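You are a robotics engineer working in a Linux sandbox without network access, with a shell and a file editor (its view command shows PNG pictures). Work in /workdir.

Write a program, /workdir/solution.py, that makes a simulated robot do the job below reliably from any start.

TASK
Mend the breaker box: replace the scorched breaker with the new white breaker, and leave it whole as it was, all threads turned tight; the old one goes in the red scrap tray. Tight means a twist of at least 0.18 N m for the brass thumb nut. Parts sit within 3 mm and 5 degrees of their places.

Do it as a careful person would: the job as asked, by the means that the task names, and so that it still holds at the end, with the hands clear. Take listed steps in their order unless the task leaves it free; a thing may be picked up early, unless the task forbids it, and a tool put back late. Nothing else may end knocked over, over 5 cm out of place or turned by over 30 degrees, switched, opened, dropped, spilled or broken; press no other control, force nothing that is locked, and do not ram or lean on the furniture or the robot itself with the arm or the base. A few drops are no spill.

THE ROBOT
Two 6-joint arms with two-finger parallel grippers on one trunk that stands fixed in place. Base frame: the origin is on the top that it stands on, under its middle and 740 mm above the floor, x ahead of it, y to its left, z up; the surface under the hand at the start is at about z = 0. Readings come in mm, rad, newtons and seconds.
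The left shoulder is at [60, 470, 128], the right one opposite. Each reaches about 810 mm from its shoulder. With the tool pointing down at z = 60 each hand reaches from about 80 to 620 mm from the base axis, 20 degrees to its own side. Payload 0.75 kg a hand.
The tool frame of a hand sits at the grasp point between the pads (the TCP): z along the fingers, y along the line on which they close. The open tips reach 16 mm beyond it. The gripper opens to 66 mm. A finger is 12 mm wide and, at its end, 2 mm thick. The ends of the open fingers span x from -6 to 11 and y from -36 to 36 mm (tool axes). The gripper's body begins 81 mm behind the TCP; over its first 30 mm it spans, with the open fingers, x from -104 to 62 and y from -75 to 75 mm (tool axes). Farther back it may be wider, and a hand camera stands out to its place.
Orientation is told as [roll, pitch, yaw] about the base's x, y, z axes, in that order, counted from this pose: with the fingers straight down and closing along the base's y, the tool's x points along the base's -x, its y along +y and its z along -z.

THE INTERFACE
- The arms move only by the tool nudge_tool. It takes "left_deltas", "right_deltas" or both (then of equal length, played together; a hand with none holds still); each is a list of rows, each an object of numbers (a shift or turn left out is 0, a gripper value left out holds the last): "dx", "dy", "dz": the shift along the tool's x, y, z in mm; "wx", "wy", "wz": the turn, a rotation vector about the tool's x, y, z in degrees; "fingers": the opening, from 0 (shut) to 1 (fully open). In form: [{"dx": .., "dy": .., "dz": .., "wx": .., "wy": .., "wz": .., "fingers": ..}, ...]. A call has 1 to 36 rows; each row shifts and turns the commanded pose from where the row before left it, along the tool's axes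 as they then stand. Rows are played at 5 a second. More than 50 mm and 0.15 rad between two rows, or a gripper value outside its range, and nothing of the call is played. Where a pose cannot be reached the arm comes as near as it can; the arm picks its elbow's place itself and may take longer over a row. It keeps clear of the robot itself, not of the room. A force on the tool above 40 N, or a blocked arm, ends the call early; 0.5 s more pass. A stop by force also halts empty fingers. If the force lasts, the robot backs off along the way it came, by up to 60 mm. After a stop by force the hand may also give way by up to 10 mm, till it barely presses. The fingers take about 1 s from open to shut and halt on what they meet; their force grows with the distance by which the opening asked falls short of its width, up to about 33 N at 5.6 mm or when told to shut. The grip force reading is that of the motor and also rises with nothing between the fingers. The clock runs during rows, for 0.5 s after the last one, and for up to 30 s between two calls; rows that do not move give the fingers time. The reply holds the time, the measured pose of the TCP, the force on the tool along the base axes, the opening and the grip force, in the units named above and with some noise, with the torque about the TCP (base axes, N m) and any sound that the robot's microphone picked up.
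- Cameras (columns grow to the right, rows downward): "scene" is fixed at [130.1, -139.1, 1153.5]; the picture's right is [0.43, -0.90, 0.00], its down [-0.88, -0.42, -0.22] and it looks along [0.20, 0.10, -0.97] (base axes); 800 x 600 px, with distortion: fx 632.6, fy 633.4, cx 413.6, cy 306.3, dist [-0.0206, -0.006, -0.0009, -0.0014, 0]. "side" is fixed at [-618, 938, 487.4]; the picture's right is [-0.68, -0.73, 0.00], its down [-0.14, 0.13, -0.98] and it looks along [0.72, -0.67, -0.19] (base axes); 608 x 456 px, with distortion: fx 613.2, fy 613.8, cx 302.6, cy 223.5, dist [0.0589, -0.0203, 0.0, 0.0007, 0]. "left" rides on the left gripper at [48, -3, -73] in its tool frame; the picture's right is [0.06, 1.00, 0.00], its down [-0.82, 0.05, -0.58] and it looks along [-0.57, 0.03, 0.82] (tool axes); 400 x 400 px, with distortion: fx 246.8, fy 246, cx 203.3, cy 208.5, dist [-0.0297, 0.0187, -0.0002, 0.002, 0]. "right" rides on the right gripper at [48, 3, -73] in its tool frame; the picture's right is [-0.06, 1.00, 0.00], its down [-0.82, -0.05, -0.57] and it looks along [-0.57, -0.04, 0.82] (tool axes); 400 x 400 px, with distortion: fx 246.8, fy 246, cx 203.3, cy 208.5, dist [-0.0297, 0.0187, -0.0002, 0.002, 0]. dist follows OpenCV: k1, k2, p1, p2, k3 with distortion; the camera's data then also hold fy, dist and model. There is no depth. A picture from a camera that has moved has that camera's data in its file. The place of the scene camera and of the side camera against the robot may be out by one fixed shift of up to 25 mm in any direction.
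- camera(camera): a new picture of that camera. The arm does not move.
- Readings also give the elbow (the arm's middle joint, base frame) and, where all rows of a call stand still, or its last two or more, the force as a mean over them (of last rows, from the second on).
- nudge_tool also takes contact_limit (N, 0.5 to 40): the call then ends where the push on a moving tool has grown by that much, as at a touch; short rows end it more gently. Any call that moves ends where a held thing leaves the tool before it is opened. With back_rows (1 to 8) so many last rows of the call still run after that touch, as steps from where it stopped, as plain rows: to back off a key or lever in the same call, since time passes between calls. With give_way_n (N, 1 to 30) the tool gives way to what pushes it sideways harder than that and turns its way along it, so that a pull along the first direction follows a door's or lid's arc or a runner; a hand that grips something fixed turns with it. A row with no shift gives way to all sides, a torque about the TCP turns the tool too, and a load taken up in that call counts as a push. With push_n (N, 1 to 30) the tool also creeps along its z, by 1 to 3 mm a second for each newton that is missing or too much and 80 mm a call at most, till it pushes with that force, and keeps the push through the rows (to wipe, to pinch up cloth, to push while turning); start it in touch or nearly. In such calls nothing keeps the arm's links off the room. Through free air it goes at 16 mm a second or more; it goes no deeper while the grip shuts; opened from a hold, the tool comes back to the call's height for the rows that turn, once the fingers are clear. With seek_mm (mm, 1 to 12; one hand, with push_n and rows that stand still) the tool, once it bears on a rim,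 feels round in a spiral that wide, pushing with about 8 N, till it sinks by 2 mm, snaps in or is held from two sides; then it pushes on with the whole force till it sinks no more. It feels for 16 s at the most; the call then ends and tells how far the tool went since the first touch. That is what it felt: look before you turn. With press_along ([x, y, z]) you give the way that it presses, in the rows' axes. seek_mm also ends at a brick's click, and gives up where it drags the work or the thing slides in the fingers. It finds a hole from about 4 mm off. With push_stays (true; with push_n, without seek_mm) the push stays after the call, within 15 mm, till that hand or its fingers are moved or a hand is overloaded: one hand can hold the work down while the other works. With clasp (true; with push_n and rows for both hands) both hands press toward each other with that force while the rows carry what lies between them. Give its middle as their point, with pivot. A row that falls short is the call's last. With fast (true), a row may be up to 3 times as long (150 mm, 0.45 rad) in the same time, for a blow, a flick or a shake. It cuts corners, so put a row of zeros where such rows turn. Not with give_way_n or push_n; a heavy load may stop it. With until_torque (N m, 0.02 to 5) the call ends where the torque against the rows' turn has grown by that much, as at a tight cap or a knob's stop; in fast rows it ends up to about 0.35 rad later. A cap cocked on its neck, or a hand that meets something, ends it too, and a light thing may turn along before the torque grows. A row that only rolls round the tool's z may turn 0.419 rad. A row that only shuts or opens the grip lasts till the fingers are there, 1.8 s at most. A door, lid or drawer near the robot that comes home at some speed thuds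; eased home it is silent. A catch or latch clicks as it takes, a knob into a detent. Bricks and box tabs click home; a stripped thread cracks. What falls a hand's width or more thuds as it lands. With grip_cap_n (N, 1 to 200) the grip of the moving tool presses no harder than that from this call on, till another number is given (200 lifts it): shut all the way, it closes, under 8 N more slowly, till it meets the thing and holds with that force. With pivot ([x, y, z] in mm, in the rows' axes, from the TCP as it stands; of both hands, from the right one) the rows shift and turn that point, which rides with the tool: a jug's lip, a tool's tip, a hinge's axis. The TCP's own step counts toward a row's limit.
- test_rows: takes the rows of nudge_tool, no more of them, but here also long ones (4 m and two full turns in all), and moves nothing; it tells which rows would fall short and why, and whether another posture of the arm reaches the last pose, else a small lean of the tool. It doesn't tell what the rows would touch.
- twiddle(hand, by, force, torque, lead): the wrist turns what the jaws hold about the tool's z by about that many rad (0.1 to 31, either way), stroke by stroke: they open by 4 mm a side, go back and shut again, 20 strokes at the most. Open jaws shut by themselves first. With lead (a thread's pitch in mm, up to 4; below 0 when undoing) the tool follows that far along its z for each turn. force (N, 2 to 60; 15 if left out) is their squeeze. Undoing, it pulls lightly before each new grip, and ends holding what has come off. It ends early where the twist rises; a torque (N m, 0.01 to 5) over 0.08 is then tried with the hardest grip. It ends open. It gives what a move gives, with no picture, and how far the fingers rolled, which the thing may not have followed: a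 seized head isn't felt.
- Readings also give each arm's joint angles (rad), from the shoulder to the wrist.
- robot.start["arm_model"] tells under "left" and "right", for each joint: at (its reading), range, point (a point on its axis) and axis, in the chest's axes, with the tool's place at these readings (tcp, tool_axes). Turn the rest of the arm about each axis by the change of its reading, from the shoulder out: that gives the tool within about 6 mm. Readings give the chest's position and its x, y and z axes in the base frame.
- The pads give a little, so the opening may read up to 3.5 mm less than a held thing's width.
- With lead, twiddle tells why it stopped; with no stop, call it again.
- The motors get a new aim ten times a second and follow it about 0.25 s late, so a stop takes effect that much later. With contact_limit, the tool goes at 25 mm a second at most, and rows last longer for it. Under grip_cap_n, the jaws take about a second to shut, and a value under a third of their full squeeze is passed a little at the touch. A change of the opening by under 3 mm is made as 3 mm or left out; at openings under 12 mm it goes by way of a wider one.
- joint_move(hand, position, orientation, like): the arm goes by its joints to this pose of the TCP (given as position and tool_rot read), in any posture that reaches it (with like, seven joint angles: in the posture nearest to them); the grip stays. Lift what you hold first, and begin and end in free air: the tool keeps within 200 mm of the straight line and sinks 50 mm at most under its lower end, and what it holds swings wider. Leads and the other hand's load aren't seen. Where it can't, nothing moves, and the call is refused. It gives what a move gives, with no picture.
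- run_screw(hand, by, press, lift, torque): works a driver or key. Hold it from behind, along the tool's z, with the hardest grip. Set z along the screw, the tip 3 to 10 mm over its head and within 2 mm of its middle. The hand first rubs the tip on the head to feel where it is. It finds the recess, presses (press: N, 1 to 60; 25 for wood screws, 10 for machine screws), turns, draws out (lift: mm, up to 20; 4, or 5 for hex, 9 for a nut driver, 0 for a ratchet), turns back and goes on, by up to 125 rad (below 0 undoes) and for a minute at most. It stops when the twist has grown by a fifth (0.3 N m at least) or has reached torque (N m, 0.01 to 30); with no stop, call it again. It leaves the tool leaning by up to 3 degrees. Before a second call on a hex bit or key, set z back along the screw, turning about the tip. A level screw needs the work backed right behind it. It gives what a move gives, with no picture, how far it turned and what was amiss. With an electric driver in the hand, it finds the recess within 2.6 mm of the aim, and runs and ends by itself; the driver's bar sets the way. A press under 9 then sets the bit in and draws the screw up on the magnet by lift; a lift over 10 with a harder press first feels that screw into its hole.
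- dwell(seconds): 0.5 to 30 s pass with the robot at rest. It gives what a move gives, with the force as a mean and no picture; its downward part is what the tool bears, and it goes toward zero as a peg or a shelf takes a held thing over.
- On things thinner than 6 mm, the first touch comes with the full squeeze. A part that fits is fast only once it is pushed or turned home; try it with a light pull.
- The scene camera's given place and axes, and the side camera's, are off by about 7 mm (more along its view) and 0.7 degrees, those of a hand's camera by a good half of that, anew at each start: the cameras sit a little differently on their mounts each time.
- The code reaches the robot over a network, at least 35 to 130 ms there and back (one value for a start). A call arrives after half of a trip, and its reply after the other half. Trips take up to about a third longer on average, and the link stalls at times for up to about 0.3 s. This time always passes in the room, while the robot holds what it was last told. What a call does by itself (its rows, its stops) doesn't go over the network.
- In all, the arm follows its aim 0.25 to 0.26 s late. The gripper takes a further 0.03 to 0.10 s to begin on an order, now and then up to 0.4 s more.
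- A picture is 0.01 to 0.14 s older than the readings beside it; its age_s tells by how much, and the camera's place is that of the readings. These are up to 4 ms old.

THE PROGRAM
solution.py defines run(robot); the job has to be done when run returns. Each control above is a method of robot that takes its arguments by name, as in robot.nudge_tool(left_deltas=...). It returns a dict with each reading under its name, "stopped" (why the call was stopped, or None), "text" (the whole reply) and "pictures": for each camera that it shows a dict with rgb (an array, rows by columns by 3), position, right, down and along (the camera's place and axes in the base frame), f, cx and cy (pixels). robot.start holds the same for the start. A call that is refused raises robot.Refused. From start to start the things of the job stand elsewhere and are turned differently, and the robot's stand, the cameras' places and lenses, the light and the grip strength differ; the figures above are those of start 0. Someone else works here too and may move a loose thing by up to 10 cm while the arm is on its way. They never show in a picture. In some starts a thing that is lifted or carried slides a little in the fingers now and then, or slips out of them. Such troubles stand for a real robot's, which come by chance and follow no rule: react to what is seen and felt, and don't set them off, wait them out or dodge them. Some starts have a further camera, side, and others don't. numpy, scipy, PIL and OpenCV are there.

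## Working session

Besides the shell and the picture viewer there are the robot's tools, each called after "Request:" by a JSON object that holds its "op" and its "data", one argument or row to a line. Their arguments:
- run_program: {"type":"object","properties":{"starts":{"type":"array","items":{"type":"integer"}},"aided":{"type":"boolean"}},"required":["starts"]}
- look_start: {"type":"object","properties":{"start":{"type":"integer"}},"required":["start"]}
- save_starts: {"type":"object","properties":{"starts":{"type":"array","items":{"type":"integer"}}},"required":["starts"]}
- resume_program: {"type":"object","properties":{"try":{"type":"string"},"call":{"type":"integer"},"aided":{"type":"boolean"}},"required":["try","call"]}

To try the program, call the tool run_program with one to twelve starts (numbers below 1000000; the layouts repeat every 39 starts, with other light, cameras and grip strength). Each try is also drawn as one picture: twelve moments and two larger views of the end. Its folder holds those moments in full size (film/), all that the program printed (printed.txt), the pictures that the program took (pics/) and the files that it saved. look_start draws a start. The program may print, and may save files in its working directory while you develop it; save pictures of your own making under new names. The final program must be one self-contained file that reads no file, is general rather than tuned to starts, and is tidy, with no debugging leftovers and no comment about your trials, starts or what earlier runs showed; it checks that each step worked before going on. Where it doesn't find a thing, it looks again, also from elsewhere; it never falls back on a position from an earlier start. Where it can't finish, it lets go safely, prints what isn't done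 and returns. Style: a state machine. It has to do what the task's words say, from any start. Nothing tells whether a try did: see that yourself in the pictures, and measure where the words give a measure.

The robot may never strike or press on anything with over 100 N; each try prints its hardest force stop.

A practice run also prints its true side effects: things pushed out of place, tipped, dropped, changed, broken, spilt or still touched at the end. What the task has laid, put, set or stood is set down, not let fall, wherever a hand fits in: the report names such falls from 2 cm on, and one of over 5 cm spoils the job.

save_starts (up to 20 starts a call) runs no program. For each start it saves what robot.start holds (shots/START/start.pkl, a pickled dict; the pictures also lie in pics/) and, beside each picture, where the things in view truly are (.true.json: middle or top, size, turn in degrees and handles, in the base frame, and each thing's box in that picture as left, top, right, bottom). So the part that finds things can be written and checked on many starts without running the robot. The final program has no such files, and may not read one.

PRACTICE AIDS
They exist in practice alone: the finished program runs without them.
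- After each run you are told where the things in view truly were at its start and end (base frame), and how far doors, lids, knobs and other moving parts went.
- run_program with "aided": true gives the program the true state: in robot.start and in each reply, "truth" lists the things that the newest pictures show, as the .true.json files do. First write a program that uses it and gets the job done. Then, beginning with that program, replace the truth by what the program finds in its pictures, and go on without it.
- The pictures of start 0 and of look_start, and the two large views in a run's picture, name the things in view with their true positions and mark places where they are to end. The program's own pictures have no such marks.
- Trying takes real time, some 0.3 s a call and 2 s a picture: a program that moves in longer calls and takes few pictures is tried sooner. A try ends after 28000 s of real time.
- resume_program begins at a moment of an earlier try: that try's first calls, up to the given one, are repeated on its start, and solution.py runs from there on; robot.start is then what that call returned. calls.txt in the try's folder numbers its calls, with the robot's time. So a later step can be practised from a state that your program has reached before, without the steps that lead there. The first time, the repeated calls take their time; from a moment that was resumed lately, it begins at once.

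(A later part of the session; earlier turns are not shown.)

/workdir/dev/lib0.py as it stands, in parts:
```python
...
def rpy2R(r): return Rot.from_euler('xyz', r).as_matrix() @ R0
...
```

View /workdir/tmp/a.png

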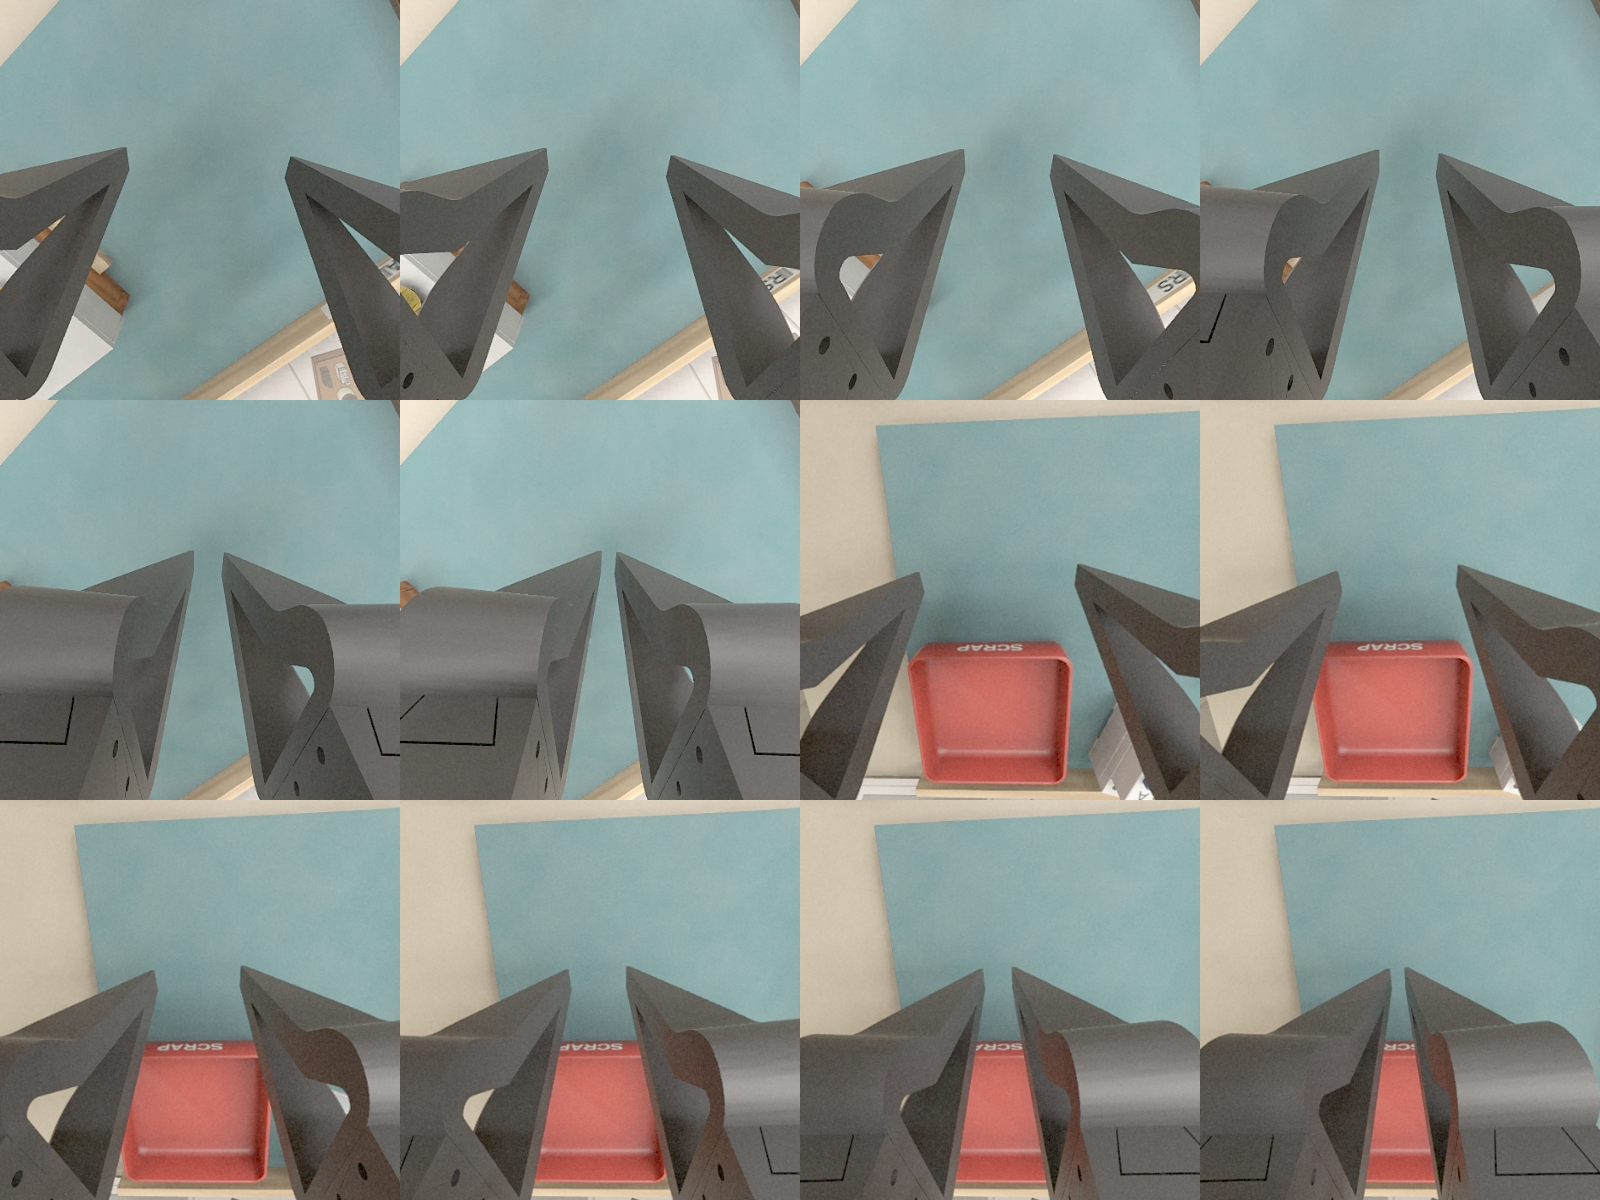

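```bash
cd /workdir; cat > dev/fing.py <<'EOF'
import sys; sys.path.insert(0,'/workdir/dev')
from lib0 import *
from scipy.ndimage import map_coordinates, gaussian_filter
from scipy.optimize import least_squares
import glob
def proj(pic,P):
    x,y=P[:,0]/P[:,2],P[:,1]/P[:,2]; k1,k2,p1,p2,_=pic['dist']; r=x*x+y*y; s=1+k1*r+k2*r*r
    return np.c_[pic['f']*(x*s+2*p1*x*y+p2*(r+2*x*x))+pic['cx'],pic['fy']*(y*s+p1*(r+2*y*y)+2*p2*x*y)+pic['cy']]
def mount(rep,side):
    pic=rep['pictures'][side]; R=rpy2R(rep[side+'_tool_rot']); p=np.array(rep[side+'_position'])
    return R.T@np.array([pic['right'],pic['down'],pic['along']]).T, R.T@(pic['position']-p)
data=[] # key,side,pic,w
M={'left':[],'right':[]}
for s in range(40):
    d=pickle.load(open(f'shots/{s}/start.pkl','rb'))
    for side in M: M[side].append(mount(d,side)); data.append(((s,side),side,d['pictures'][side],d[side+'_grip_width']))
MM={s:(Rot.from_matrix([m[0] for m in M[s]]).mean().as_matrix(),np.mean([m[1] for m in M[s]],0)) for s in M}
np.set_printoptions(precision=4)
for s in M: print(s,MM[s],np.std([m[1] for m in M[s]],0),np.std([m[0] for m in M[s]],0).max())
for s in (1,2,5):
    log=pickle.load(open(f'runs/004_start{s}/log.pkl','rb'))
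    for a,l in zip(log,log[1:]):
        if l['name']=='camera' and l['tag']=='fing':
            side=l['kw']['camera']; data.append(((s,side),side,l['rep']['pictures'][side],a['rep'][side+'_grip_width']))
# params: xa,xb,ya(outer offset), xd,yd at z=-10, xc at z=-30, yin, yc
def pts(g,w):
    xa,xb,ya,xd,yd,xc,zt,yb,yc=g; out=[];T=[];sg=[]
    for s in(-1,1):
        for a,b,n,t0,t1,k in(((xa,ya,zt),(xd,yd,-8),14,.06,.9,-1),((xa,yb,zt),(xb,yb,zt),4,.25,.75,1),((xb,yb,zt),(xc,yc,-40),22,.04,1,1)):
            a=np.array(a,float);b=np.array(b,float);t=np.linspace(t0,t1,n)[:,None]
            P=a+t*(b-a); P[:,1]=s*(P[:,1]+w/2); out.append(P); d=(b-a)*[1,s,1]; T.append(np.tile(d/np.linalg.norm(d),(n,1))); sg+= [k*s]*n
    return np.vstack(out),np.vstack(T),np.array(sg)
def cam(side,x,P):
    R,p=MM[side]; R=Rot.from_rotvec(x[3:]).as_matrix()@R; return (P-p-x[:3])@R
def meas(pic,side,x,g,w,rad):
    P,T,sg=pts(g,w); u=proj(pic,cam(side,x,P)); t=proj(pic,cam(side,x,P+.1*T))-u; t/=np.linalg.norm(t,axis=1)[:,None]; n=np.c_[t[:,1],-t[:,0]]*sg[:,None]
    im=pic.setdefault('g',gaussian_filter(pic['rgb'].mean(2),.6)); s=np.arange(-rad,rad+.1,.5)
    pr=sum(map_coordinates(im,(u[:,None]+s[None,:,None]*n[:,None]+k*t[:,None]).transpose(2,0,1)[::-1],order=1,mode='nearest') for k in(-1,0,1))/3
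    gr=pr[:,2:]-pr[:,:-2]; sc=gr/(pr[:,2:]+pr[:,:-2]+20); i=np.clip(sc.argmax(1),2,gr.shape[1]-3); r=np.arange(len(i))
    i=np.clip(i-1+np.stack([gr[r,i-1],gr[r,i],gr[r,i+1]],1).argmax(1),1,gr.shape[1]-2)
    a,b,c=gr[r,i-1],gr[r,i],gr[r,i+1]; off=s[1:-1][i]+.5*np.clip(.5*(a-c)/np.minimum(a-2*b+c,-1e-6),-1,1)
    ok=(b>5)&(u>4).all(1)&(u<395).all(1)
    return u+off[:,None]*n,n,ok,u
if __name__=='__main__':
    g=np.array([7,-3,.5,13,11,-20,16,0,0.]); keys=sorted({d[0] for d in data}); X={k:np.zeros(6) for k in keys}
    for it,rad in enumerate((22,14,8,4,3,3)):
        Ms=[meas(pic,side,X[k],g,w,rad) for k,side,pic,w in data]
        def res(k,x,g):
            return np.concatenate([((proj(d[2],cam(d[1],x,pts(g,d[3])[0]))-m[0])*m[1]).sum(1)[m[2]] for d,m in zip(data,Ms) if d[0]==k])
        W=np.r_[[1/2.5]*3,[1/.005]*3]; sig=max(.25,rad/8)
        for _ in range(6):
            n=9+6*len(keys); H=np.zeros((n,n)); b=np.zeros(n); allr=[]
            for j,k in enumerate(keys):
                r=res(k,X[k],g); J=np.c_[np.array([(res(k,X[k],g+1e-3*e)-r)/1e-3 for e in np.eye(9)]).T,np.array([(res(k,X[k]+1e-5*e,g)-r)/1e-5 for e in np.eye(6)]).T]
                w=1/(1+(r/sig)**2)**2/sig**2; idx=np.r_[0:9,9+6*j:15+6*j]; H[np.ix_(idx,idx)]+=J.T@(J*w[:,None]); b[idx]-=J.T@(w*r); allr.append(r)
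                H[idx[9:],idx[9:]]+=W**2; b[idx[9:]]-=W**2*X[k]
            H[:9,:9]+=np.eye(9)*.05
            d=np.linalg.solve(H,b); g=g+d[:9]
            for j,k in enumerate(keys): X[k]=X[k]+d[9+6*j:15+6*j]
        allr=np.concatenate(allr); print(rad,g,np.median(np.abs(allr)),(np.abs(allr)<.6).mean())
    A=np.array(list(X.values())); print(A.mean(0),A.std(0),np.abs(A).max(0)); print({k:v for k,v in X.items() if k[0] in(0,1,2,5)})
    pickle.dump((g,X,MM),open('tmp/fing.pkl','wb'))
    ims=[]
    for i in (0,1,2,3,80,82,84,87):
        k,side,pic,w=data[i]; im=cv2.resize(pic['rgb'][...,::-1],None,fx=1,fy=1).copy(); m=meas(pic,side,X[k],g,w,3)
        for u in m[3]: cv2.circle(im,tuple(int(round(v)) for v in u),1,(0,0,255),-1)
        ims.append(im)
    cv2.imwrite('tmp/a.png',np.vstack([np.hstack(ims[:4]),np.hstack(ims[4:])]))
EOF
time python3 dev/fing.py
```

```text
left (array([[ 0.0597, -0.8168, -0.5739],
       [ 0.9982,  0.0487,  0.0346],
       [-0.0003, -0.5749,  0.8182]]), array([ 47.731 ,  -2.9286, -71.9071])) [0.5103 0.4338 0.209 ] 0.0010523703954081827
right (array([[-0.06  , -0.8167, -0.574 ],
       [ 0.9982, -0.0492, -0.0343],
       [-0.0002, -0.575 ,  0.8182]]), array([ 47.9123,   2.8346, -72.4217])) [1.3185 0.9889 0.4787] 0.0011244368163000284
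22 [  6.6575  -0.8133  -5.5452  18.0994   6.4294 -11.1035  20.0006   0.0398  -4.4525] 10.30242369594312 0.10188457008244994
14 [  4.304    0.6233 -11.2902  18.8741  -5.0237 -12.2931  24.2173   0.8777  -4.1884] 5.842983313489969 0.1957610789980732
8 [  3.913    1.9122 -29.4531  18.4372 -10.021  -11.9379  24.6896   0.9629  -4.4216] 2.191600819405781 0.3370896619304263
4 [  4.7702   2.1897 -40.1742  18.356  -13.0383 -11.9267  24.1852   0.7921  -4.4718] 0.871255176000426 0.44288577154308617
3 [  4.6251   2.441  -48.3489  18.3849 -13.0876 -11.9316  24.8749   0.8954  -4.4888] 0.6507415454163381 0.49125475285171105
3 [  4.4916   2.6848 -52.5025  18.4237 -13.5683 -11.8873  25.209    0.9746  -4.4895] 0.6629131403876592 0.489749430523918
[-0.0002 -0.2298  0.0034 -0.      0.      0.0001] [1.3262 1.0769 1.1147 0.0019 0.0008 0.0007] [3.5868 2.9996 3.9823 0.006  0.003  0.0022]
{(0, 'left'): array([-2.1004,  1.5595,  0.3945, -0.0004, -0.0004, -0.0003]), (0, 'right'): array([ 0.3911, -1.1094, -2.0379,  0.0013,  0.0002,  0.0004]), (1, 'left'): array([-1.2661,  2.001 ,  1.4408, -0.0002,  0.0012, -0.0004]), (1, 'right'): array([ 0.3897, -1.5758, -1.0338, -0.0031, -0.0009,  0.0013]), (2, 'left'): array([-0.342 , -1.1227,  0.8201, -0.0003,  0.    ,  0.0005]), (2, 'right'): array([-1.0465, -0.1967,  0.3827, -0.0001,  0.0009,  0.0008]), (5, 'left'): array([ 0.4787, -1.246 , -0.8646, -0.0012,  0.0007, -0.0006]), (5, 'right'): array([ 2.1984,  0.1016, -1.2602,  0.0053,  0.0011,  0.0009])}
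real	0m25.221s
user	0m24.476s
sys	0m0.590s
```

View /workdir/tmp/a.png

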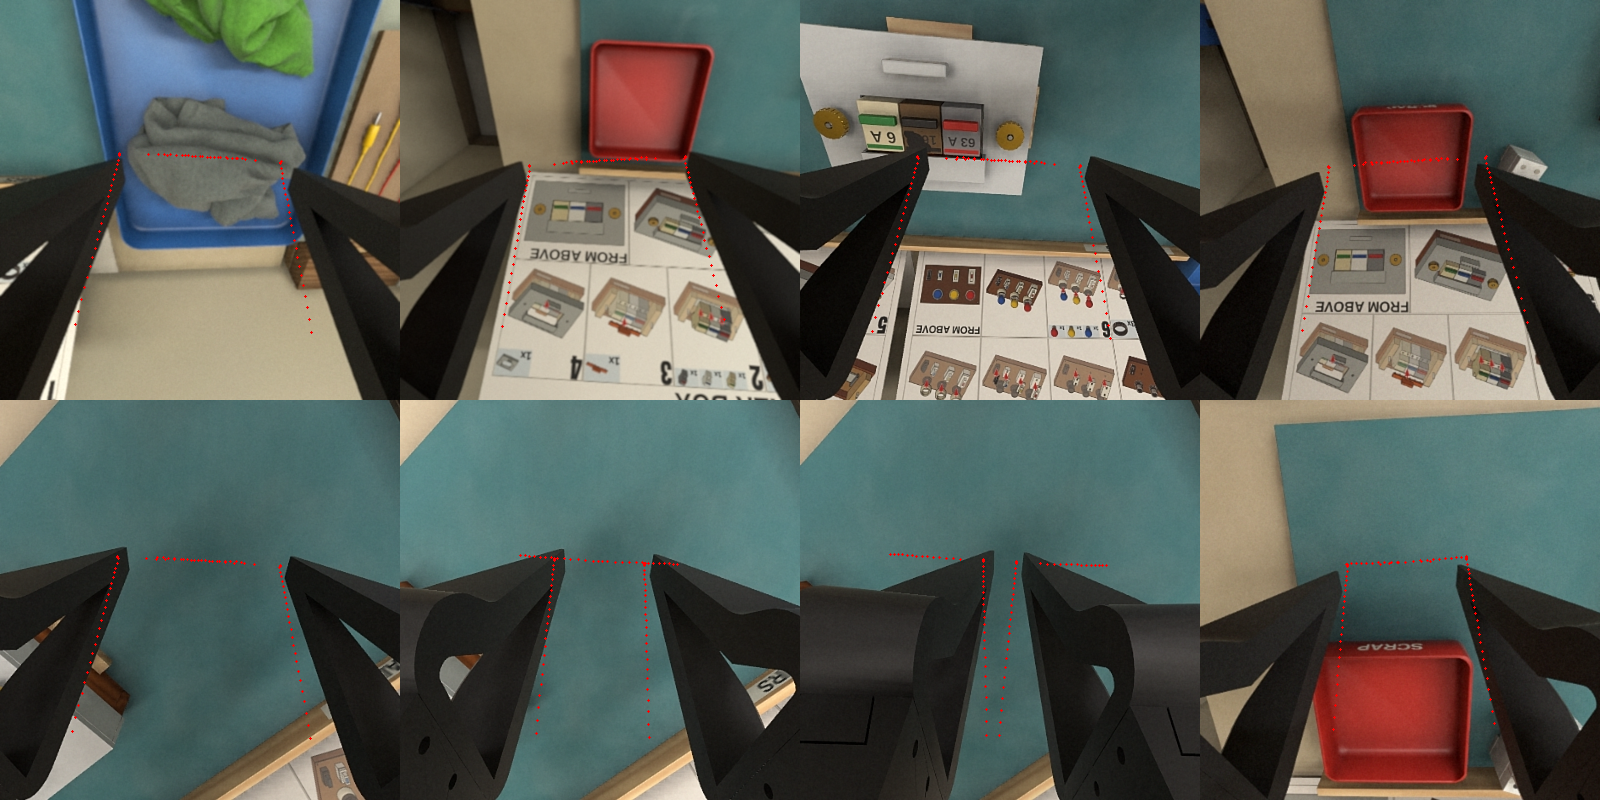

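```bash
cd /workdir; python3 - <<'EOF'
s=open('dev/fing.py').read()
s=s.replace("n=np.c_[t[:,1],-t[:,0]]*sg[:,None]","n=np.c_[t[:,1],-t[:,0]]; c=proj(pic,cam(side,x,np.array([[-3,(w/2+10)*q,-10] for q in np.sign(P[:,1])]))); n*=np.sign(((u-c)*n).sum(1))[:,None]")
s=s.replace("g=np.array([7,-3,.5,13,11,-20,16,0,0.])","g=np.array([7,-3,.5,9,20,-25,16,0,7.])")
s=s.replace("for s in M: print(s,MM[s]","for s in []: print(s,MM[s]").replace("enumerate((22,14,8,4,3,3))","enumerate((22,22,14,8,4,3,3))").replace("H[:9,:9]+=np.eye(9)*.05","H[:9,:9]+=np.eye(9)*.5")
open('dev/fing.py','w').write(s)
EOF
time python3 dev/fing.py
```

```text
22 [  8.8029  -1.0711   1.9001  14.5054  10.6837 -22.4689  16.9021  -0.0875   5.9664] 0.33241554031487885 0.6460019962293446
22 [  9.1258  -0.7098   1.9675  14.1695  12.3223 -21.475   16.7292  -0.1082   5.677 ] 0.19833872297080002 0.7986650618229566
14 [  9.1569  -0.6893   1.8473  14.0941  12.6233 -21.3526  16.7841  -0.1046   5.6343] 0.1405937574761254 0.8722265581447207
8 [  9.1332  -0.6945   1.8617  14.0719  12.686  -21.3925  16.7918  -0.1107   5.6518] 0.10544321952902329 0.91792656587473
4 [  9.1259  -0.6924   1.87    14.0547  12.7331 -21.425   16.777   -0.1217   5.6661] 0.08070786105640054 0.95941427418425
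3 [  9.1293  -0.6803   1.8959  14.0525  12.7287 -21.3881  16.7307  -0.1243   5.6564] 0.07588572348712712 0.9700023164234423
3 [  9.1407  -0.669    1.8952  14.0581  12.7188 -21.3711  16.7052  -0.1248   5.6553] 0.07565868718085586 0.9696618805002316
[-0.0003  0.0888  0.0018 -0.0004 -0.     -0.0005] [2.9347 2.1439 3.2449 0.004  0.0032 0.0044] [7.3911 5.7481 9.2085 0.0099 0.0113 0.0095]
{(0, 'left'): array([ 0.2778, -2.1804,  1.6677, -0.0066,  0.0065, -0.003 ]), (0, 'right'): array([ 0.2866, -0.7256, -1.5611,  0.0009, -0.0033, -0.0008]), (1, 'left'): array([-0.2531, -1.4228, -5.1356,  0.0003, -0.0059,  0.0019]), (1, 'right'): array([ 5.9152,  2.5946, -4.3726,  0.0019,  0.0008, -0.0043]), (2, 'left'): array([-0.5924, -1.8688,  1.7568, -0.0018,  0.0002, -0.003 ]), (2, 'right'): array([-0.4311, -1.0822,  7.5141, -0.0011,  0.0014,  0.002 ]), (5, 'left'): array([ 3.0969,  3.7697,  0.0215, -0.0053, -0.0043, -0.009 ]), (5, 'right'): array([-7.3911,  0.056 ,  7.2298,  0.0005, -0.0113,  0.0013])}
real	0m27.954s
user	0m27.035s
sys	0m0.420s
```

View /workdir/tmp/a.png

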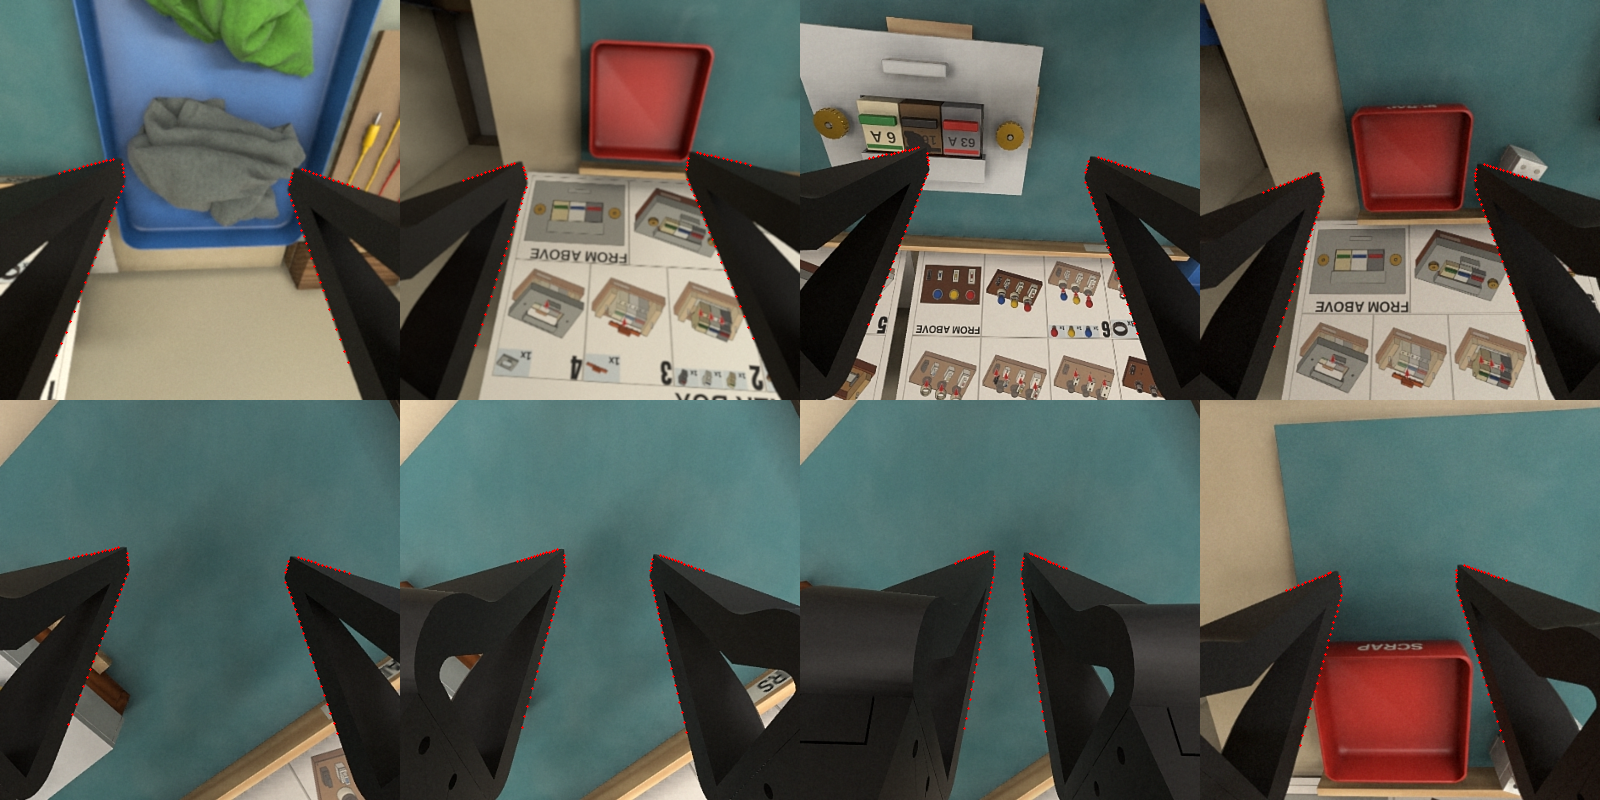

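```bash
cd /workdir; cat > dev/head.py <<'EOF'
import math

import cv2
import numpy as np
from scipy.ndimage import map_coordinates, maximum_filter
from scipy.spatial.transform import Rotation

EOF
cat > dev/geom.py <<'EOF'
# --------------------------------------------------------------------------
# Poses: 4 x 4 matrices in mm.  A twist is [shift, rotation vector].
# --------------------------------------------------------------------------
TOOL_DOWN = np.diag([-1.0, 1.0, -1.0])


def pose(place=(0, 0, 0), axes=None):
    T = np.eye(4)
    T[:3, 3] = place
    if axes is not None:
        T[:3, :3] = axes
    return T


def turn(vector):
    return Rotation.from_rotvec(vector).as_matrix()


def turn_vector(axes):
    return Rotation.from_matrix(axes).as_rotvec()


def flat(x, y, z, yaw=0.0):
    """Pose of a level thing; yaw in degrees."""
    return pose((x, y, z), turn((0, 0, math.radians(yaw))))


def hand_pose(x, y, z, yaw, pitch=0.0):
    """Tool pose with the fingers down; a pitch above 0 points the camera more steeply down."""
    return flat(x, y, z, yaw) @ pose(axes=turn((0, math.radians(pitch), 0)) @ TOOL_DOWN)


def inv(T):
    return pose(-T[:3, :3].T @ T[:3, 3], T[:3, :3].T)


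def apply(T, points):
    return np.asarray(points, float) @ T[:3, :3].T + T[:3, 3]


def from_twist(v):
    return pose(v[:3], turn(v[3:]))


def to_twist(T):
    return np.r_[T[:3, 3], turn_vector(T[:3, :3])]


def shifted(T, dx=0.0, dy=0.0, dz=0.0):
    """T moved along the axes of the frame that it is given in."""
    return pose((dx, dy, dz)) @ T


def yaw_of(T):
    return math.degrees(math.atan2(T[1, 0] - T[0, 1], T[0, 0] + T[1, 1]))


def tilt_of(T):
    return math.degrees(math.acos(np.clip(T[2, 2], -1, 1)))


def levelled(T, z=None):
    return flat(T[0, 3], T[1, 3], T[2, 3] if z is None else z, yaw_of(T))


def wrap(degrees, period=360.0):
    return (degrees + period / 2) % period - period / 2


def spread(shift, angle):
    """Standard deviations of a twist, from mm and degrees."""
    return np.r_[np.broadcast_to(shift, 3), np.radians(np.broadcast_to(angle, 3))]


def unit(vectors):
    return vectors / np.maximum(np.linalg.norm(vectors, axis=-1, keepdims=True), 1e-9)


EOF
cat > dev/vis.py <<'EOF'
# --------------------------------------------------------------------------
# Seeing: the edges of a solid are fitted to the edges of a picture.
# --------------------------------------------------------------------------
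class Solid:
    """A rigid thing of blocks (x0, x1, y0, y1, z0, z1, colour) and upright drums (x, y, r, z0, z1, colour)."""

    def __init__(self, blocks=(), drums=(), pitch=3.0, counts=None):
        self.blocks, self.drums = list(blocks), list(drums)
        self.low = np.array([b[0:6:2] for b in blocks], float).reshape(-1, 3)
        self.high = np.array([b[1:6:2] for b in blocks], float).reshape(-1, 3)
        self.colours = np.array([part[-1] for part in self.blocks + self.drums], float)
        points, tangents = [], []
        self.counts = []
        for low, high in zip(self.low, self.high):
            for axis in range(3):
                length = high[axis] - low[axis]
                count = int(length / min(pitch, 1.0 + length / 12)) if length > 2.5 else 0
                if counts is not None:
                    count = counts[len(self.counts)]
                self.counts.append(count)
                for corner in ((0, 0), (0, 1), (1, 0), (1, 1)):
                    edge = np.tile(np.where(np.insert(corner, axis, 0), high, low), (count, 1))
                    edge[:, axis] += length * (np.arange(count) + 0.5) / max(count, 1)
                    points.append(edge)
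                    tangents.append(np.tile(np.eye(3)[axis], (count, 1)))
        for x, y, radius, z0, z1, _ in drums:
            count = 48 if radius > 8 else 12
            angle = np.arange(count) * 2 * math.pi / count
            for z in (z0, z1):
                points.append(np.c_[x + radius * np.cos(angle), y + radius * np.sin(angle), np.full(count, z)])
                tangents.append(np.c_[-np.sin(angle), np.cos(angle), np.zeros(count)])
        self.points, self.tangents = np.vstack(points), np.vstack(tangents)

    def cast(self, eye, rays):
        """For each ray: its parameter at the first hit (inf for none), the colour and the axis of the face."""
        rays = np.where(np.abs(rays) < 1e-9, 1e-9, rays)
        one, other = (self.low - eye) / rays[:, None], (self.high - eye) / rays[:, None]
        enter, leave = np.minimum(one, other), np.maximum(one, other).min(2)
        faces, enter = [enter.argmax(2)], enter.max(2)
        hits = [np.where((enter < leave) & (enter > 0), enter, np.inf)]
        for x, y, radius, z0, z1, _ in self.drums:
            offset = eye[:2] - (x, y)
            a, b = (rays[:, :2] ** 2).sum(1), rays[:, :2] @ offset
            square = b * b - a * (offset @ offset - radius ** 2)
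            root = np.sqrt(np.maximum(square, 0))
            one, other = (z0 - eye[2]) / rays[:, 2], (z1 - eye[2]) / rays[:, 2]
            cap, wall = np.minimum(one, other), (-b - root) / a
            enter, leave = np.maximum(cap, wall), np.minimum(np.maximum(one, other), (-b + root) / a)
            hits.append(np.where((square > 0) & (enter < leave) & (enter > 0), enter, np.inf)[:, None])
            faces.append(np.where(cap > wall, 2, 0)[:, None])
        hits, faces = np.hstack(hits), np.hstack(faces)
        row, first = np.arange(len(rays)), hits.argmin(1)
        return hits[row, first], self.colours[first], faces[row, first]


def joined(*placed):
    """One solid of several (solid, shift)."""
    blocks, drums = [], []
    for solid, (x, y, z) in placed:
        blocks += [(b[0] + x, b[1] + x, b[2] + y, b[3] + y, b[4] + z, b[5] + z, b[6]) for b in solid.blocks]
        drums += [(d[0] + x, d[1] + y, d[2], d[3] + z, d[4] + z, d[5]) for d in solid.drums]
    return Solid(blocks, drums)


class View:
    """One picture, with the place of its camera in the frame that poses of things are given in."""

    def __init__(self, picture, camera=None):
        self.rgb = picture["rgb"]
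        self.smooth = cv2.GaussianBlur(self.rgb.astype(np.float32), (0, 0), 0.6)
        self.focal = np.array([picture["f"], picture.get("fy", picture["f"])])
        self.centre = np.array([picture["cx"], picture["cy"]])
        self.dist = np.array(picture.get("dist", np.zeros(5)), float)
        axes = Rotation.from_matrix(np.array([picture[k] for k in ("right", "down", "along")]).T).as_matrix()
        self.camera = pose(picture["position"], axes) if camera is None else camera
        self.free = np.zeros(self.rgb.shape[:2], np.uint8)
        self.free[4:-4, 4:-4] = 1

    def project(self, points):
        local = apply(inv(self.camera), points)
        x, y = np.clip(local[:, :2] / np.maximum(local[:, 2:], 1.0), -2, 2).T
        k1, k2, p1, p2 = self.dist[:4]
        square = x * x + y * y
        gain = 1 + k1 * square + k2 * square ** 2
        bent = np.c_[x * gain + 2 * p1 * x * y + p2 * (square + 2 * x * x),
                     y * gain + 2 * p2 * x * y + p1 * (square + 2 * y * y)]
        return np.where(local[:, 2:] > 5, bent * self.focal + self.centre, -1000.0)

    def rays(self, pixels):
        matrix = np.array([[self.focal[0], 0, self.centre[0]], [0, self.focal[1], self.centre[1]], [0, 0, 1]])
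        plane = cv2.undistortPoints(np.asarray(pixels, float).reshape(-1, 1, 2), matrix, self.dist)[:, 0]
        return np.c_[plane, np.ones(len(plane))] @ self.camera[:3, :3].T

    def on_level(self, pixels, z):
        rays, eye = self.rays(pixels), self.camera[:3, 3]
        return eye + rays * ((z - eye[2]) / rays[:, 2:])

    def sees(self, pixels):
        column, row = np.round(pixels).astype(int).T
        rows, columns = self.free.shape
        return self.free[np.clip(row, 0, rows - 1), np.clip(column, 0, columns - 1)] > 0

    def colours_at(self, pixels):
        pixels = pixels.astype(np.float32)
        return cv2.remap(self.smooth, pixels[..., 0], pixels[..., 1], cv2.INTER_LINEAR,
                         borderMode=cv2.BORDER_REPLICATE)

    def normals(self, points, tangents):
        pixels = self.project(points)
        along = unit(self.project(points + 0.1 * tangents) - pixels)
        return pixels, along[:, ::-1] * (1, -1)

    def steps(self, pixels, normals, reach):
        """Colour steps across the edges: offsets along the normals, the step and the mean brightness there."""
        offsets = np.arange(-reach - 1, reach + 1.01, 0.5)
        line = pixels[:, None] + offsets[:, None] * normals[:, None]
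        along = (normals[:, ::-1] * (1, -1))[:, None]
        profile = sum(self.colours_at(line + k * along) for k in (-1.2, 0, 1.2)) / 3
        return offsets[1:-1], profile[:, 2:] - profile[:, :-2], profile[:, 1:-1].mean(2)


class Outline:
    """Those edge points of a solid that a view should show, with the colour step expected across each."""

    def __init__(self, view, solid, T, others=(), ground=None):
        scene = [(solid, T)] + list(others)
        points, tangents = apply(T, solid.points), solid.tangents @ T[:3, :3].T
        eye = view.camera[:3, 3]
        index = np.flatnonzero(view.sees(view.project(points)))
        rays = points[index] - eye
        index = index[self.look(scene, eye, rays)[0] > 1 - 0.25 / np.linalg.norm(rays, axis=1)]
        rays = points[index] - eye
        distance = np.linalg.norm(rays, axis=1, keepdims=True)
        across = np.cross(tangents[index], unit(rays))
        clear = np.linalg.norm(across, axis=1) > 0.3
        across = unit(across) * 1.3 * distance / view.focal[0]
        (near0, colour0, face0), (near1, colour1, face1) = (self.look(scene, eye, rays + k * across) for k in (-1, 1))
        for near, colour in ((near0, colour0), (near1, colour1)):
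            colour[np.isinf(near)] = np.nan if ground is None else ground
        step = colour1 - colour0
        coloured = np.linalg.norm(step, axis=1) > 45
        gap = np.abs(np.minimum(near0, 9) - np.minimum(near1, 9)) * distance[:, 0]
        keep = clear & (coloured | (face0 != face1) | (gap > 12) | np.isnan(step[:, 0]))
        self.index = index[keep]
        self.points, self.tangents = solid.points[self.index], solid.tangents[self.index]
        pixels, normals = view.normals(points[self.index], tangents[self.index])
        side = np.sign(((view.project(points[self.index] + across[keep]) - pixels) * normals).sum(1))
        lit = np.where((face0 == 2)[:, None], colour0, 0.6 * colour0), np.where((face1 == 2)[:, None], colour1, 0.6 * colour1)
        sure = (np.linalg.norm(lit[1] - lit[0], axis=1) > 60) & ((step * (lit[1] - lit[0])).sum(1) >= 0)
        self.step = np.where(sure[:, None], unit(np.nan_to_num(lit[1] - lit[0])), 0)[keep] * side[:, None]
        self.sure = sure[keep]

    @staticmethod
    def look(scene, eye, rays):
        near, colour, face = np.full(len(rays), np.inf), np.zeros((len(rays), 3)), np.full(len(rays), 2)
        for solid, T in scene:
            hit = solid.cast(apply(inv(T), eye), rays @ T[:3, :3])
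            nearer = hit[0] < near
            near[nearer], colour[nearer], face[nearer] = (value[nearer] for value in hit)
        return near, colour, face

    def place(self, view, T):
        return view.normals(apply(T, self.points), self.tangents @ T[:3, :3].T)

    def strength(self, view, pixels, normals, reach):
        """How much each place along each normal looks like the expected edge."""
        offsets, steps, brightness = view.steps(pixels, normals, reach)
        size = np.linalg.norm(steps, axis=2)
        agrees = (steps * self.step[:, None]).sum(2) / np.maximum(size, 1e-6)
        weight = np.where(self.sure[:, None], np.clip(0.6 + agrees, 0, 1), 0.8)
        return offsets, size, weight / (brightness + 40)

    def edges(self, view, T, reach):
        """Up to three picture edges near each point: pixels, normals, their offsets and their worth."""
        pixels, normals = self.place(view, T)
        offsets, size, gain = self.strength(view, pixels, normals, reach)
        before, here, after = size[:, :-2], size[:, 1:-1], size[:, 2:]
        worth = np.clip((here * gain[:, 1:-1] - 0.02) / 0.08, 0, 1) * ((here >= before) & (here > after))
        best = np.argsort(-worth * (1 + here / 1000) * (1 - 0.3 * np.abs(offsets[1:-1]) / reach), axis=1)[:, :3]
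        place = offsets[1:-1] + 0.25 * (before - after) / np.minimum(before - 2 * here + after, -1e-6)
        return pixels, normals, np.take_along_axis(place, best, 1), np.take_along_axis(worth, best, 1)


class Fit:
    """A fitted pose; share is the part of the expected edge points found, error the twist's standard deviation."""

    def __init__(self, T, share=0.0, count=0, error=None):
        self.pose, self.share, self.count = T, share, count
        self.error = np.full(6, np.inf) if error is None else error


def fit(view, solid, T, doubt, others=(), ground=None, reaches=(8, 5, 3, 2), pivot=None, prior=None):
    """Refine the pose T of a solid.  It is believed to lie at prior (or T), within doubt: a twist about pivot."""
    prior = T if prior is None else prior
    pivot = prior if pivot is None else pivot
    carried = inv(pivot) @ prior
    twist = to_twist(inv(pivot) @ T @ inv(carried))
    probes = np.diag(spread(0.01, 0.005))
    for reach in reaches:
        outline = Outline(view, solid, T, others, ground)
        if len(outline.points) < 10:
            return Fit(T)
        pixels, normals, offsets, worth = outline.edges(view, T, reach)

        def moved(v):
            return ((view.project(apply(pivot @ from_twist(v) @ carried, outline.points)) - pixels) * normals).sum(1)

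        slope = np.stack([(moved(twist + probe) - moved(twist)) / probe.sum() for probe in probes], 1)
        for width in np.geomspace(0.6 * reach, max(0.2 * reach, 0.6), 5):
            misses = offsets - moved(twist)[:, None]
            weights = worth / (1 + (misses / width) ** 2) ** 2
            row, choice = np.arange(len(misses)), weights.argmax(1)
            miss, weight = misses[row, choice], weights[row, choice] / (1.5 * width) ** 2
            normal = slope.T @ (slope * weight[:, None]) + np.diag(doubt ** -2.0)
            twist = twist + np.linalg.solve(normal, slope.T @ (weight * miss) - twist / doubt ** 2)
        T = pivot @ from_twist(twist) @ carried
    found = (np.abs(miss) < 0.9) & (worth[row, choice] > 0.1)
    return Fit(T, found.mean(), int(found.sum()), np.sqrt(np.diag(np.linalg.inv(normal))))


def search(view, solid, guesses, reach, others=(), ground=None, keep=3):
    """Slide each guessed pose over the picture by up to reach pixels; the best (score, pose, pixel shift)."""
    scale = cv2.GaussianBlur(view.smooth, (0, 0), 1.0)
    gain = (view.free / (scale.mean(2) + 40))[..., None].astype(np.float32)
    pad = reach + 1
    slopes = [np.pad(cv2.Sobel(scale, cv2.CV_32F, *order) * gain / 8, ((pad, pad), (pad, pad), (0, 0)))
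              for order in ((1, 0), (0, 1))]
    results = []
    for T in guesses:
        outline = Outline(view, solid, T, others, ground)
        if len(outline.points) < 10:
            continue
        pixels, normals = outline.place(view, T)
        score = np.zeros((2 * reach + 1,) * 2, np.float32)
        chosen = np.unique(np.linspace(0, len(pixels) - 1, 260).astype(int))
        for k in chosen:
            column, row = np.round(pixels[k]).astype(int) + 1
            window = np.s_[row:row + 2 * reach + 1, column:column + 2 * reach + 1]
            step = np.float32(normals[k, 0]) * slopes[0][window] + np.float32(normals[k, 1]) * slopes[1][window]
            if outline.sure[k]:
                score += np.clip(step @ outline.step[k].astype(np.float32), -0.02, 0.05)
            else:
                score += 0.5 * np.minimum(np.abs(step).max(2), 0.05)
        row, column = np.unravel_index(score.argmax(), score.shape)
        results.append((score.max() / (len(chosen) + 20) / 0.05, T, pixels.mean(0), np.array([column, row]) - reach))
    return sorted(results, key=lambda result: -result[0])[:keep]


EOF
cat > dev/dv.py <<'EOF'
# dev helpers
import sys,pickle,os,glob,time
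for _f in ('head','geom','vis'): exec(open(f'/workdir/dev/{_f}.py').read())
np.set_printoptions(precision=2,suppress=True,linewidth=200)
def rd(rep,side): return pose(rep[side+'_position'],Rotation.from_euler('xyz',rep[side+'_tool_rot']).as_matrix()@TOOL_DOWN)
def shots(path):
    log=pickle.load(open(path,'rb')); last=log[0]['rep']; out=[]
    for i,l in enumerate(log[1:],1):
        if l['name']=='camera':
            side=l['kw']['camera']
            out.append(dict(i=i,side=side,tag=l.get('tag'),pic=l['rep']['pictures'][side],rep=last,truth=l['rep'].get('truth')))
        elif 'left_position' in l['rep']: last=l['rep']
    return out
def draw(view,items,sc=2,rot=True,txt=''):
    im=(255*(view.rgb[...,::-1]/255.)**.7).astype(np.uint8); im=cv2.resize(im,None,fx=sc,fy=sc,interpolation=cv2.INTER_CUBIC)
    for k,(solid,T) in enumerate(items):
        o=Outline(view,solid,T,[x for j,x in enumerate(items) if j!=k])
        if len(o.points)==0: continue
        px,n,off,w=o.edges(view,T,2); ok=((np.abs(off)<.9)&(w>.1)).any(1)
        for u,g in zip(px,ok): cv2.circle(im,tuple(int(round(((v+.5)*sc-.5)*16)) for v in u),16,(0,255,0) if g else (255,0,255),-1,cv2.LINE_AA,4)
    if rot and im.shape[0]==im.shape[1]: im=cv2.rotate(im,cv2.ROTATE_180)
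    cv2.putText(im,txt,(4,16),0,.5,(0,255,255),1); return im
def mont(ims,cols,out='/workdir/tmp/a.png'):
    h=max(i.shape[0] for i in ims); w=max(i.shape[1] for i in ims)
    ims=[cv2.copyMakeBorder(i,0,h-i.shape[0],0,w-i.shape[1],0) for i in ims]
    while len(ims)%cols: ims.append(np.zeros_like(ims[0]))
    cv2.imwrite(out,np.vstack([np.hstack(ims[i:i+cols]) for i in range(0,len(ims),cols)]))
EOF
cat > tmp/t.py <<'EOF'
exec(open('dev/dv.py').read())
np.set_printoptions(precision=4)
for side in('left','right'):
    M=[inv(rd(s['rep'],side))@View(s['pic']).camera for st in(1,2,5) for s in shots(f'runs/004_start{st}/log.pkl') if s['side']==side]
    print(side,np.median([m[:3,3] for m in M],0),np.std([m[:3,3] for m in M],0),Rotation.from_matrix([m[:3,:3] for m in M]).mean().as_rotvec())
    M=[]
    for s in range(8):
        d=pickle.load(open(f'shots/{s}/start.pkl','rb')); print((inv(rd(d,side))@View(d['pictures'][side]).camera)[:3,3],end=' ')
    print()
for st in (1,2,5):
    for side in('left','right'):
        print(st,side,np.median([(inv(rd(s['rep'],side))@View(s['pic']).camera)[:3,3] for s in shots(f'runs/004_start{st}/log.pkl') if s['side']==side],0))
S=[s for s in shots('runs/004_start2/log.pkl') if s['tag']=='box']
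mont([draw(View(s['pic']),[],1,txt=str(s['i'])) for s in S],4)
EOF
python3 tmp/t.py
```

```text
left [ 47.7997  -2.973  -71.7559] [0.606  0.3758 0.3067] [-0.4902 -0.4611  1.4598]
[ 48.169   -3.1    -72.1272] [ 47.98    -2.5274 -71.8083] [ 47.0263  -3.283  -71.8414] [ 47.1308  -2.5272 -71.8212] [ 47.6743  -2.2888 -72.0334] [ 48.3932  -2.5934 -71.9137] [ 48.4103  -3.0563 -71.8356] [ 48.3166  -3.1572 -71.4269] 
right [ 46.9444   3.1494 -72.4954] [1.2127 1.1186 0.2696] [-0.4691 -0.4983  1.5745]
[ 48.8712   2.8775 -72.8278] [ 47.955    4.4257 -72.5528] [ 46.8013   1.5466 -72.6064] [ 47.751    2.7294 -71.6467] [ 47.7363   4.135  -72.6135] [ 49.3615   3.6007 -72.4202] [ 49.6154   2.6693 -72.6378] [ 49.7001   3.4012 -72.4957] 
1 left [ 47.8657  -2.4709 -71.5855]
1 right [ 46.1376   3.099  -72.4833]
2 left [ 46.577   -2.9208 -72.0991]
2 right [ 48.9635   1.8693 -72.5246]
5 left [ 47.8497  -3.3268 -71.6684]
5 right [ 46.9373   4.3744 -72.4704]
```

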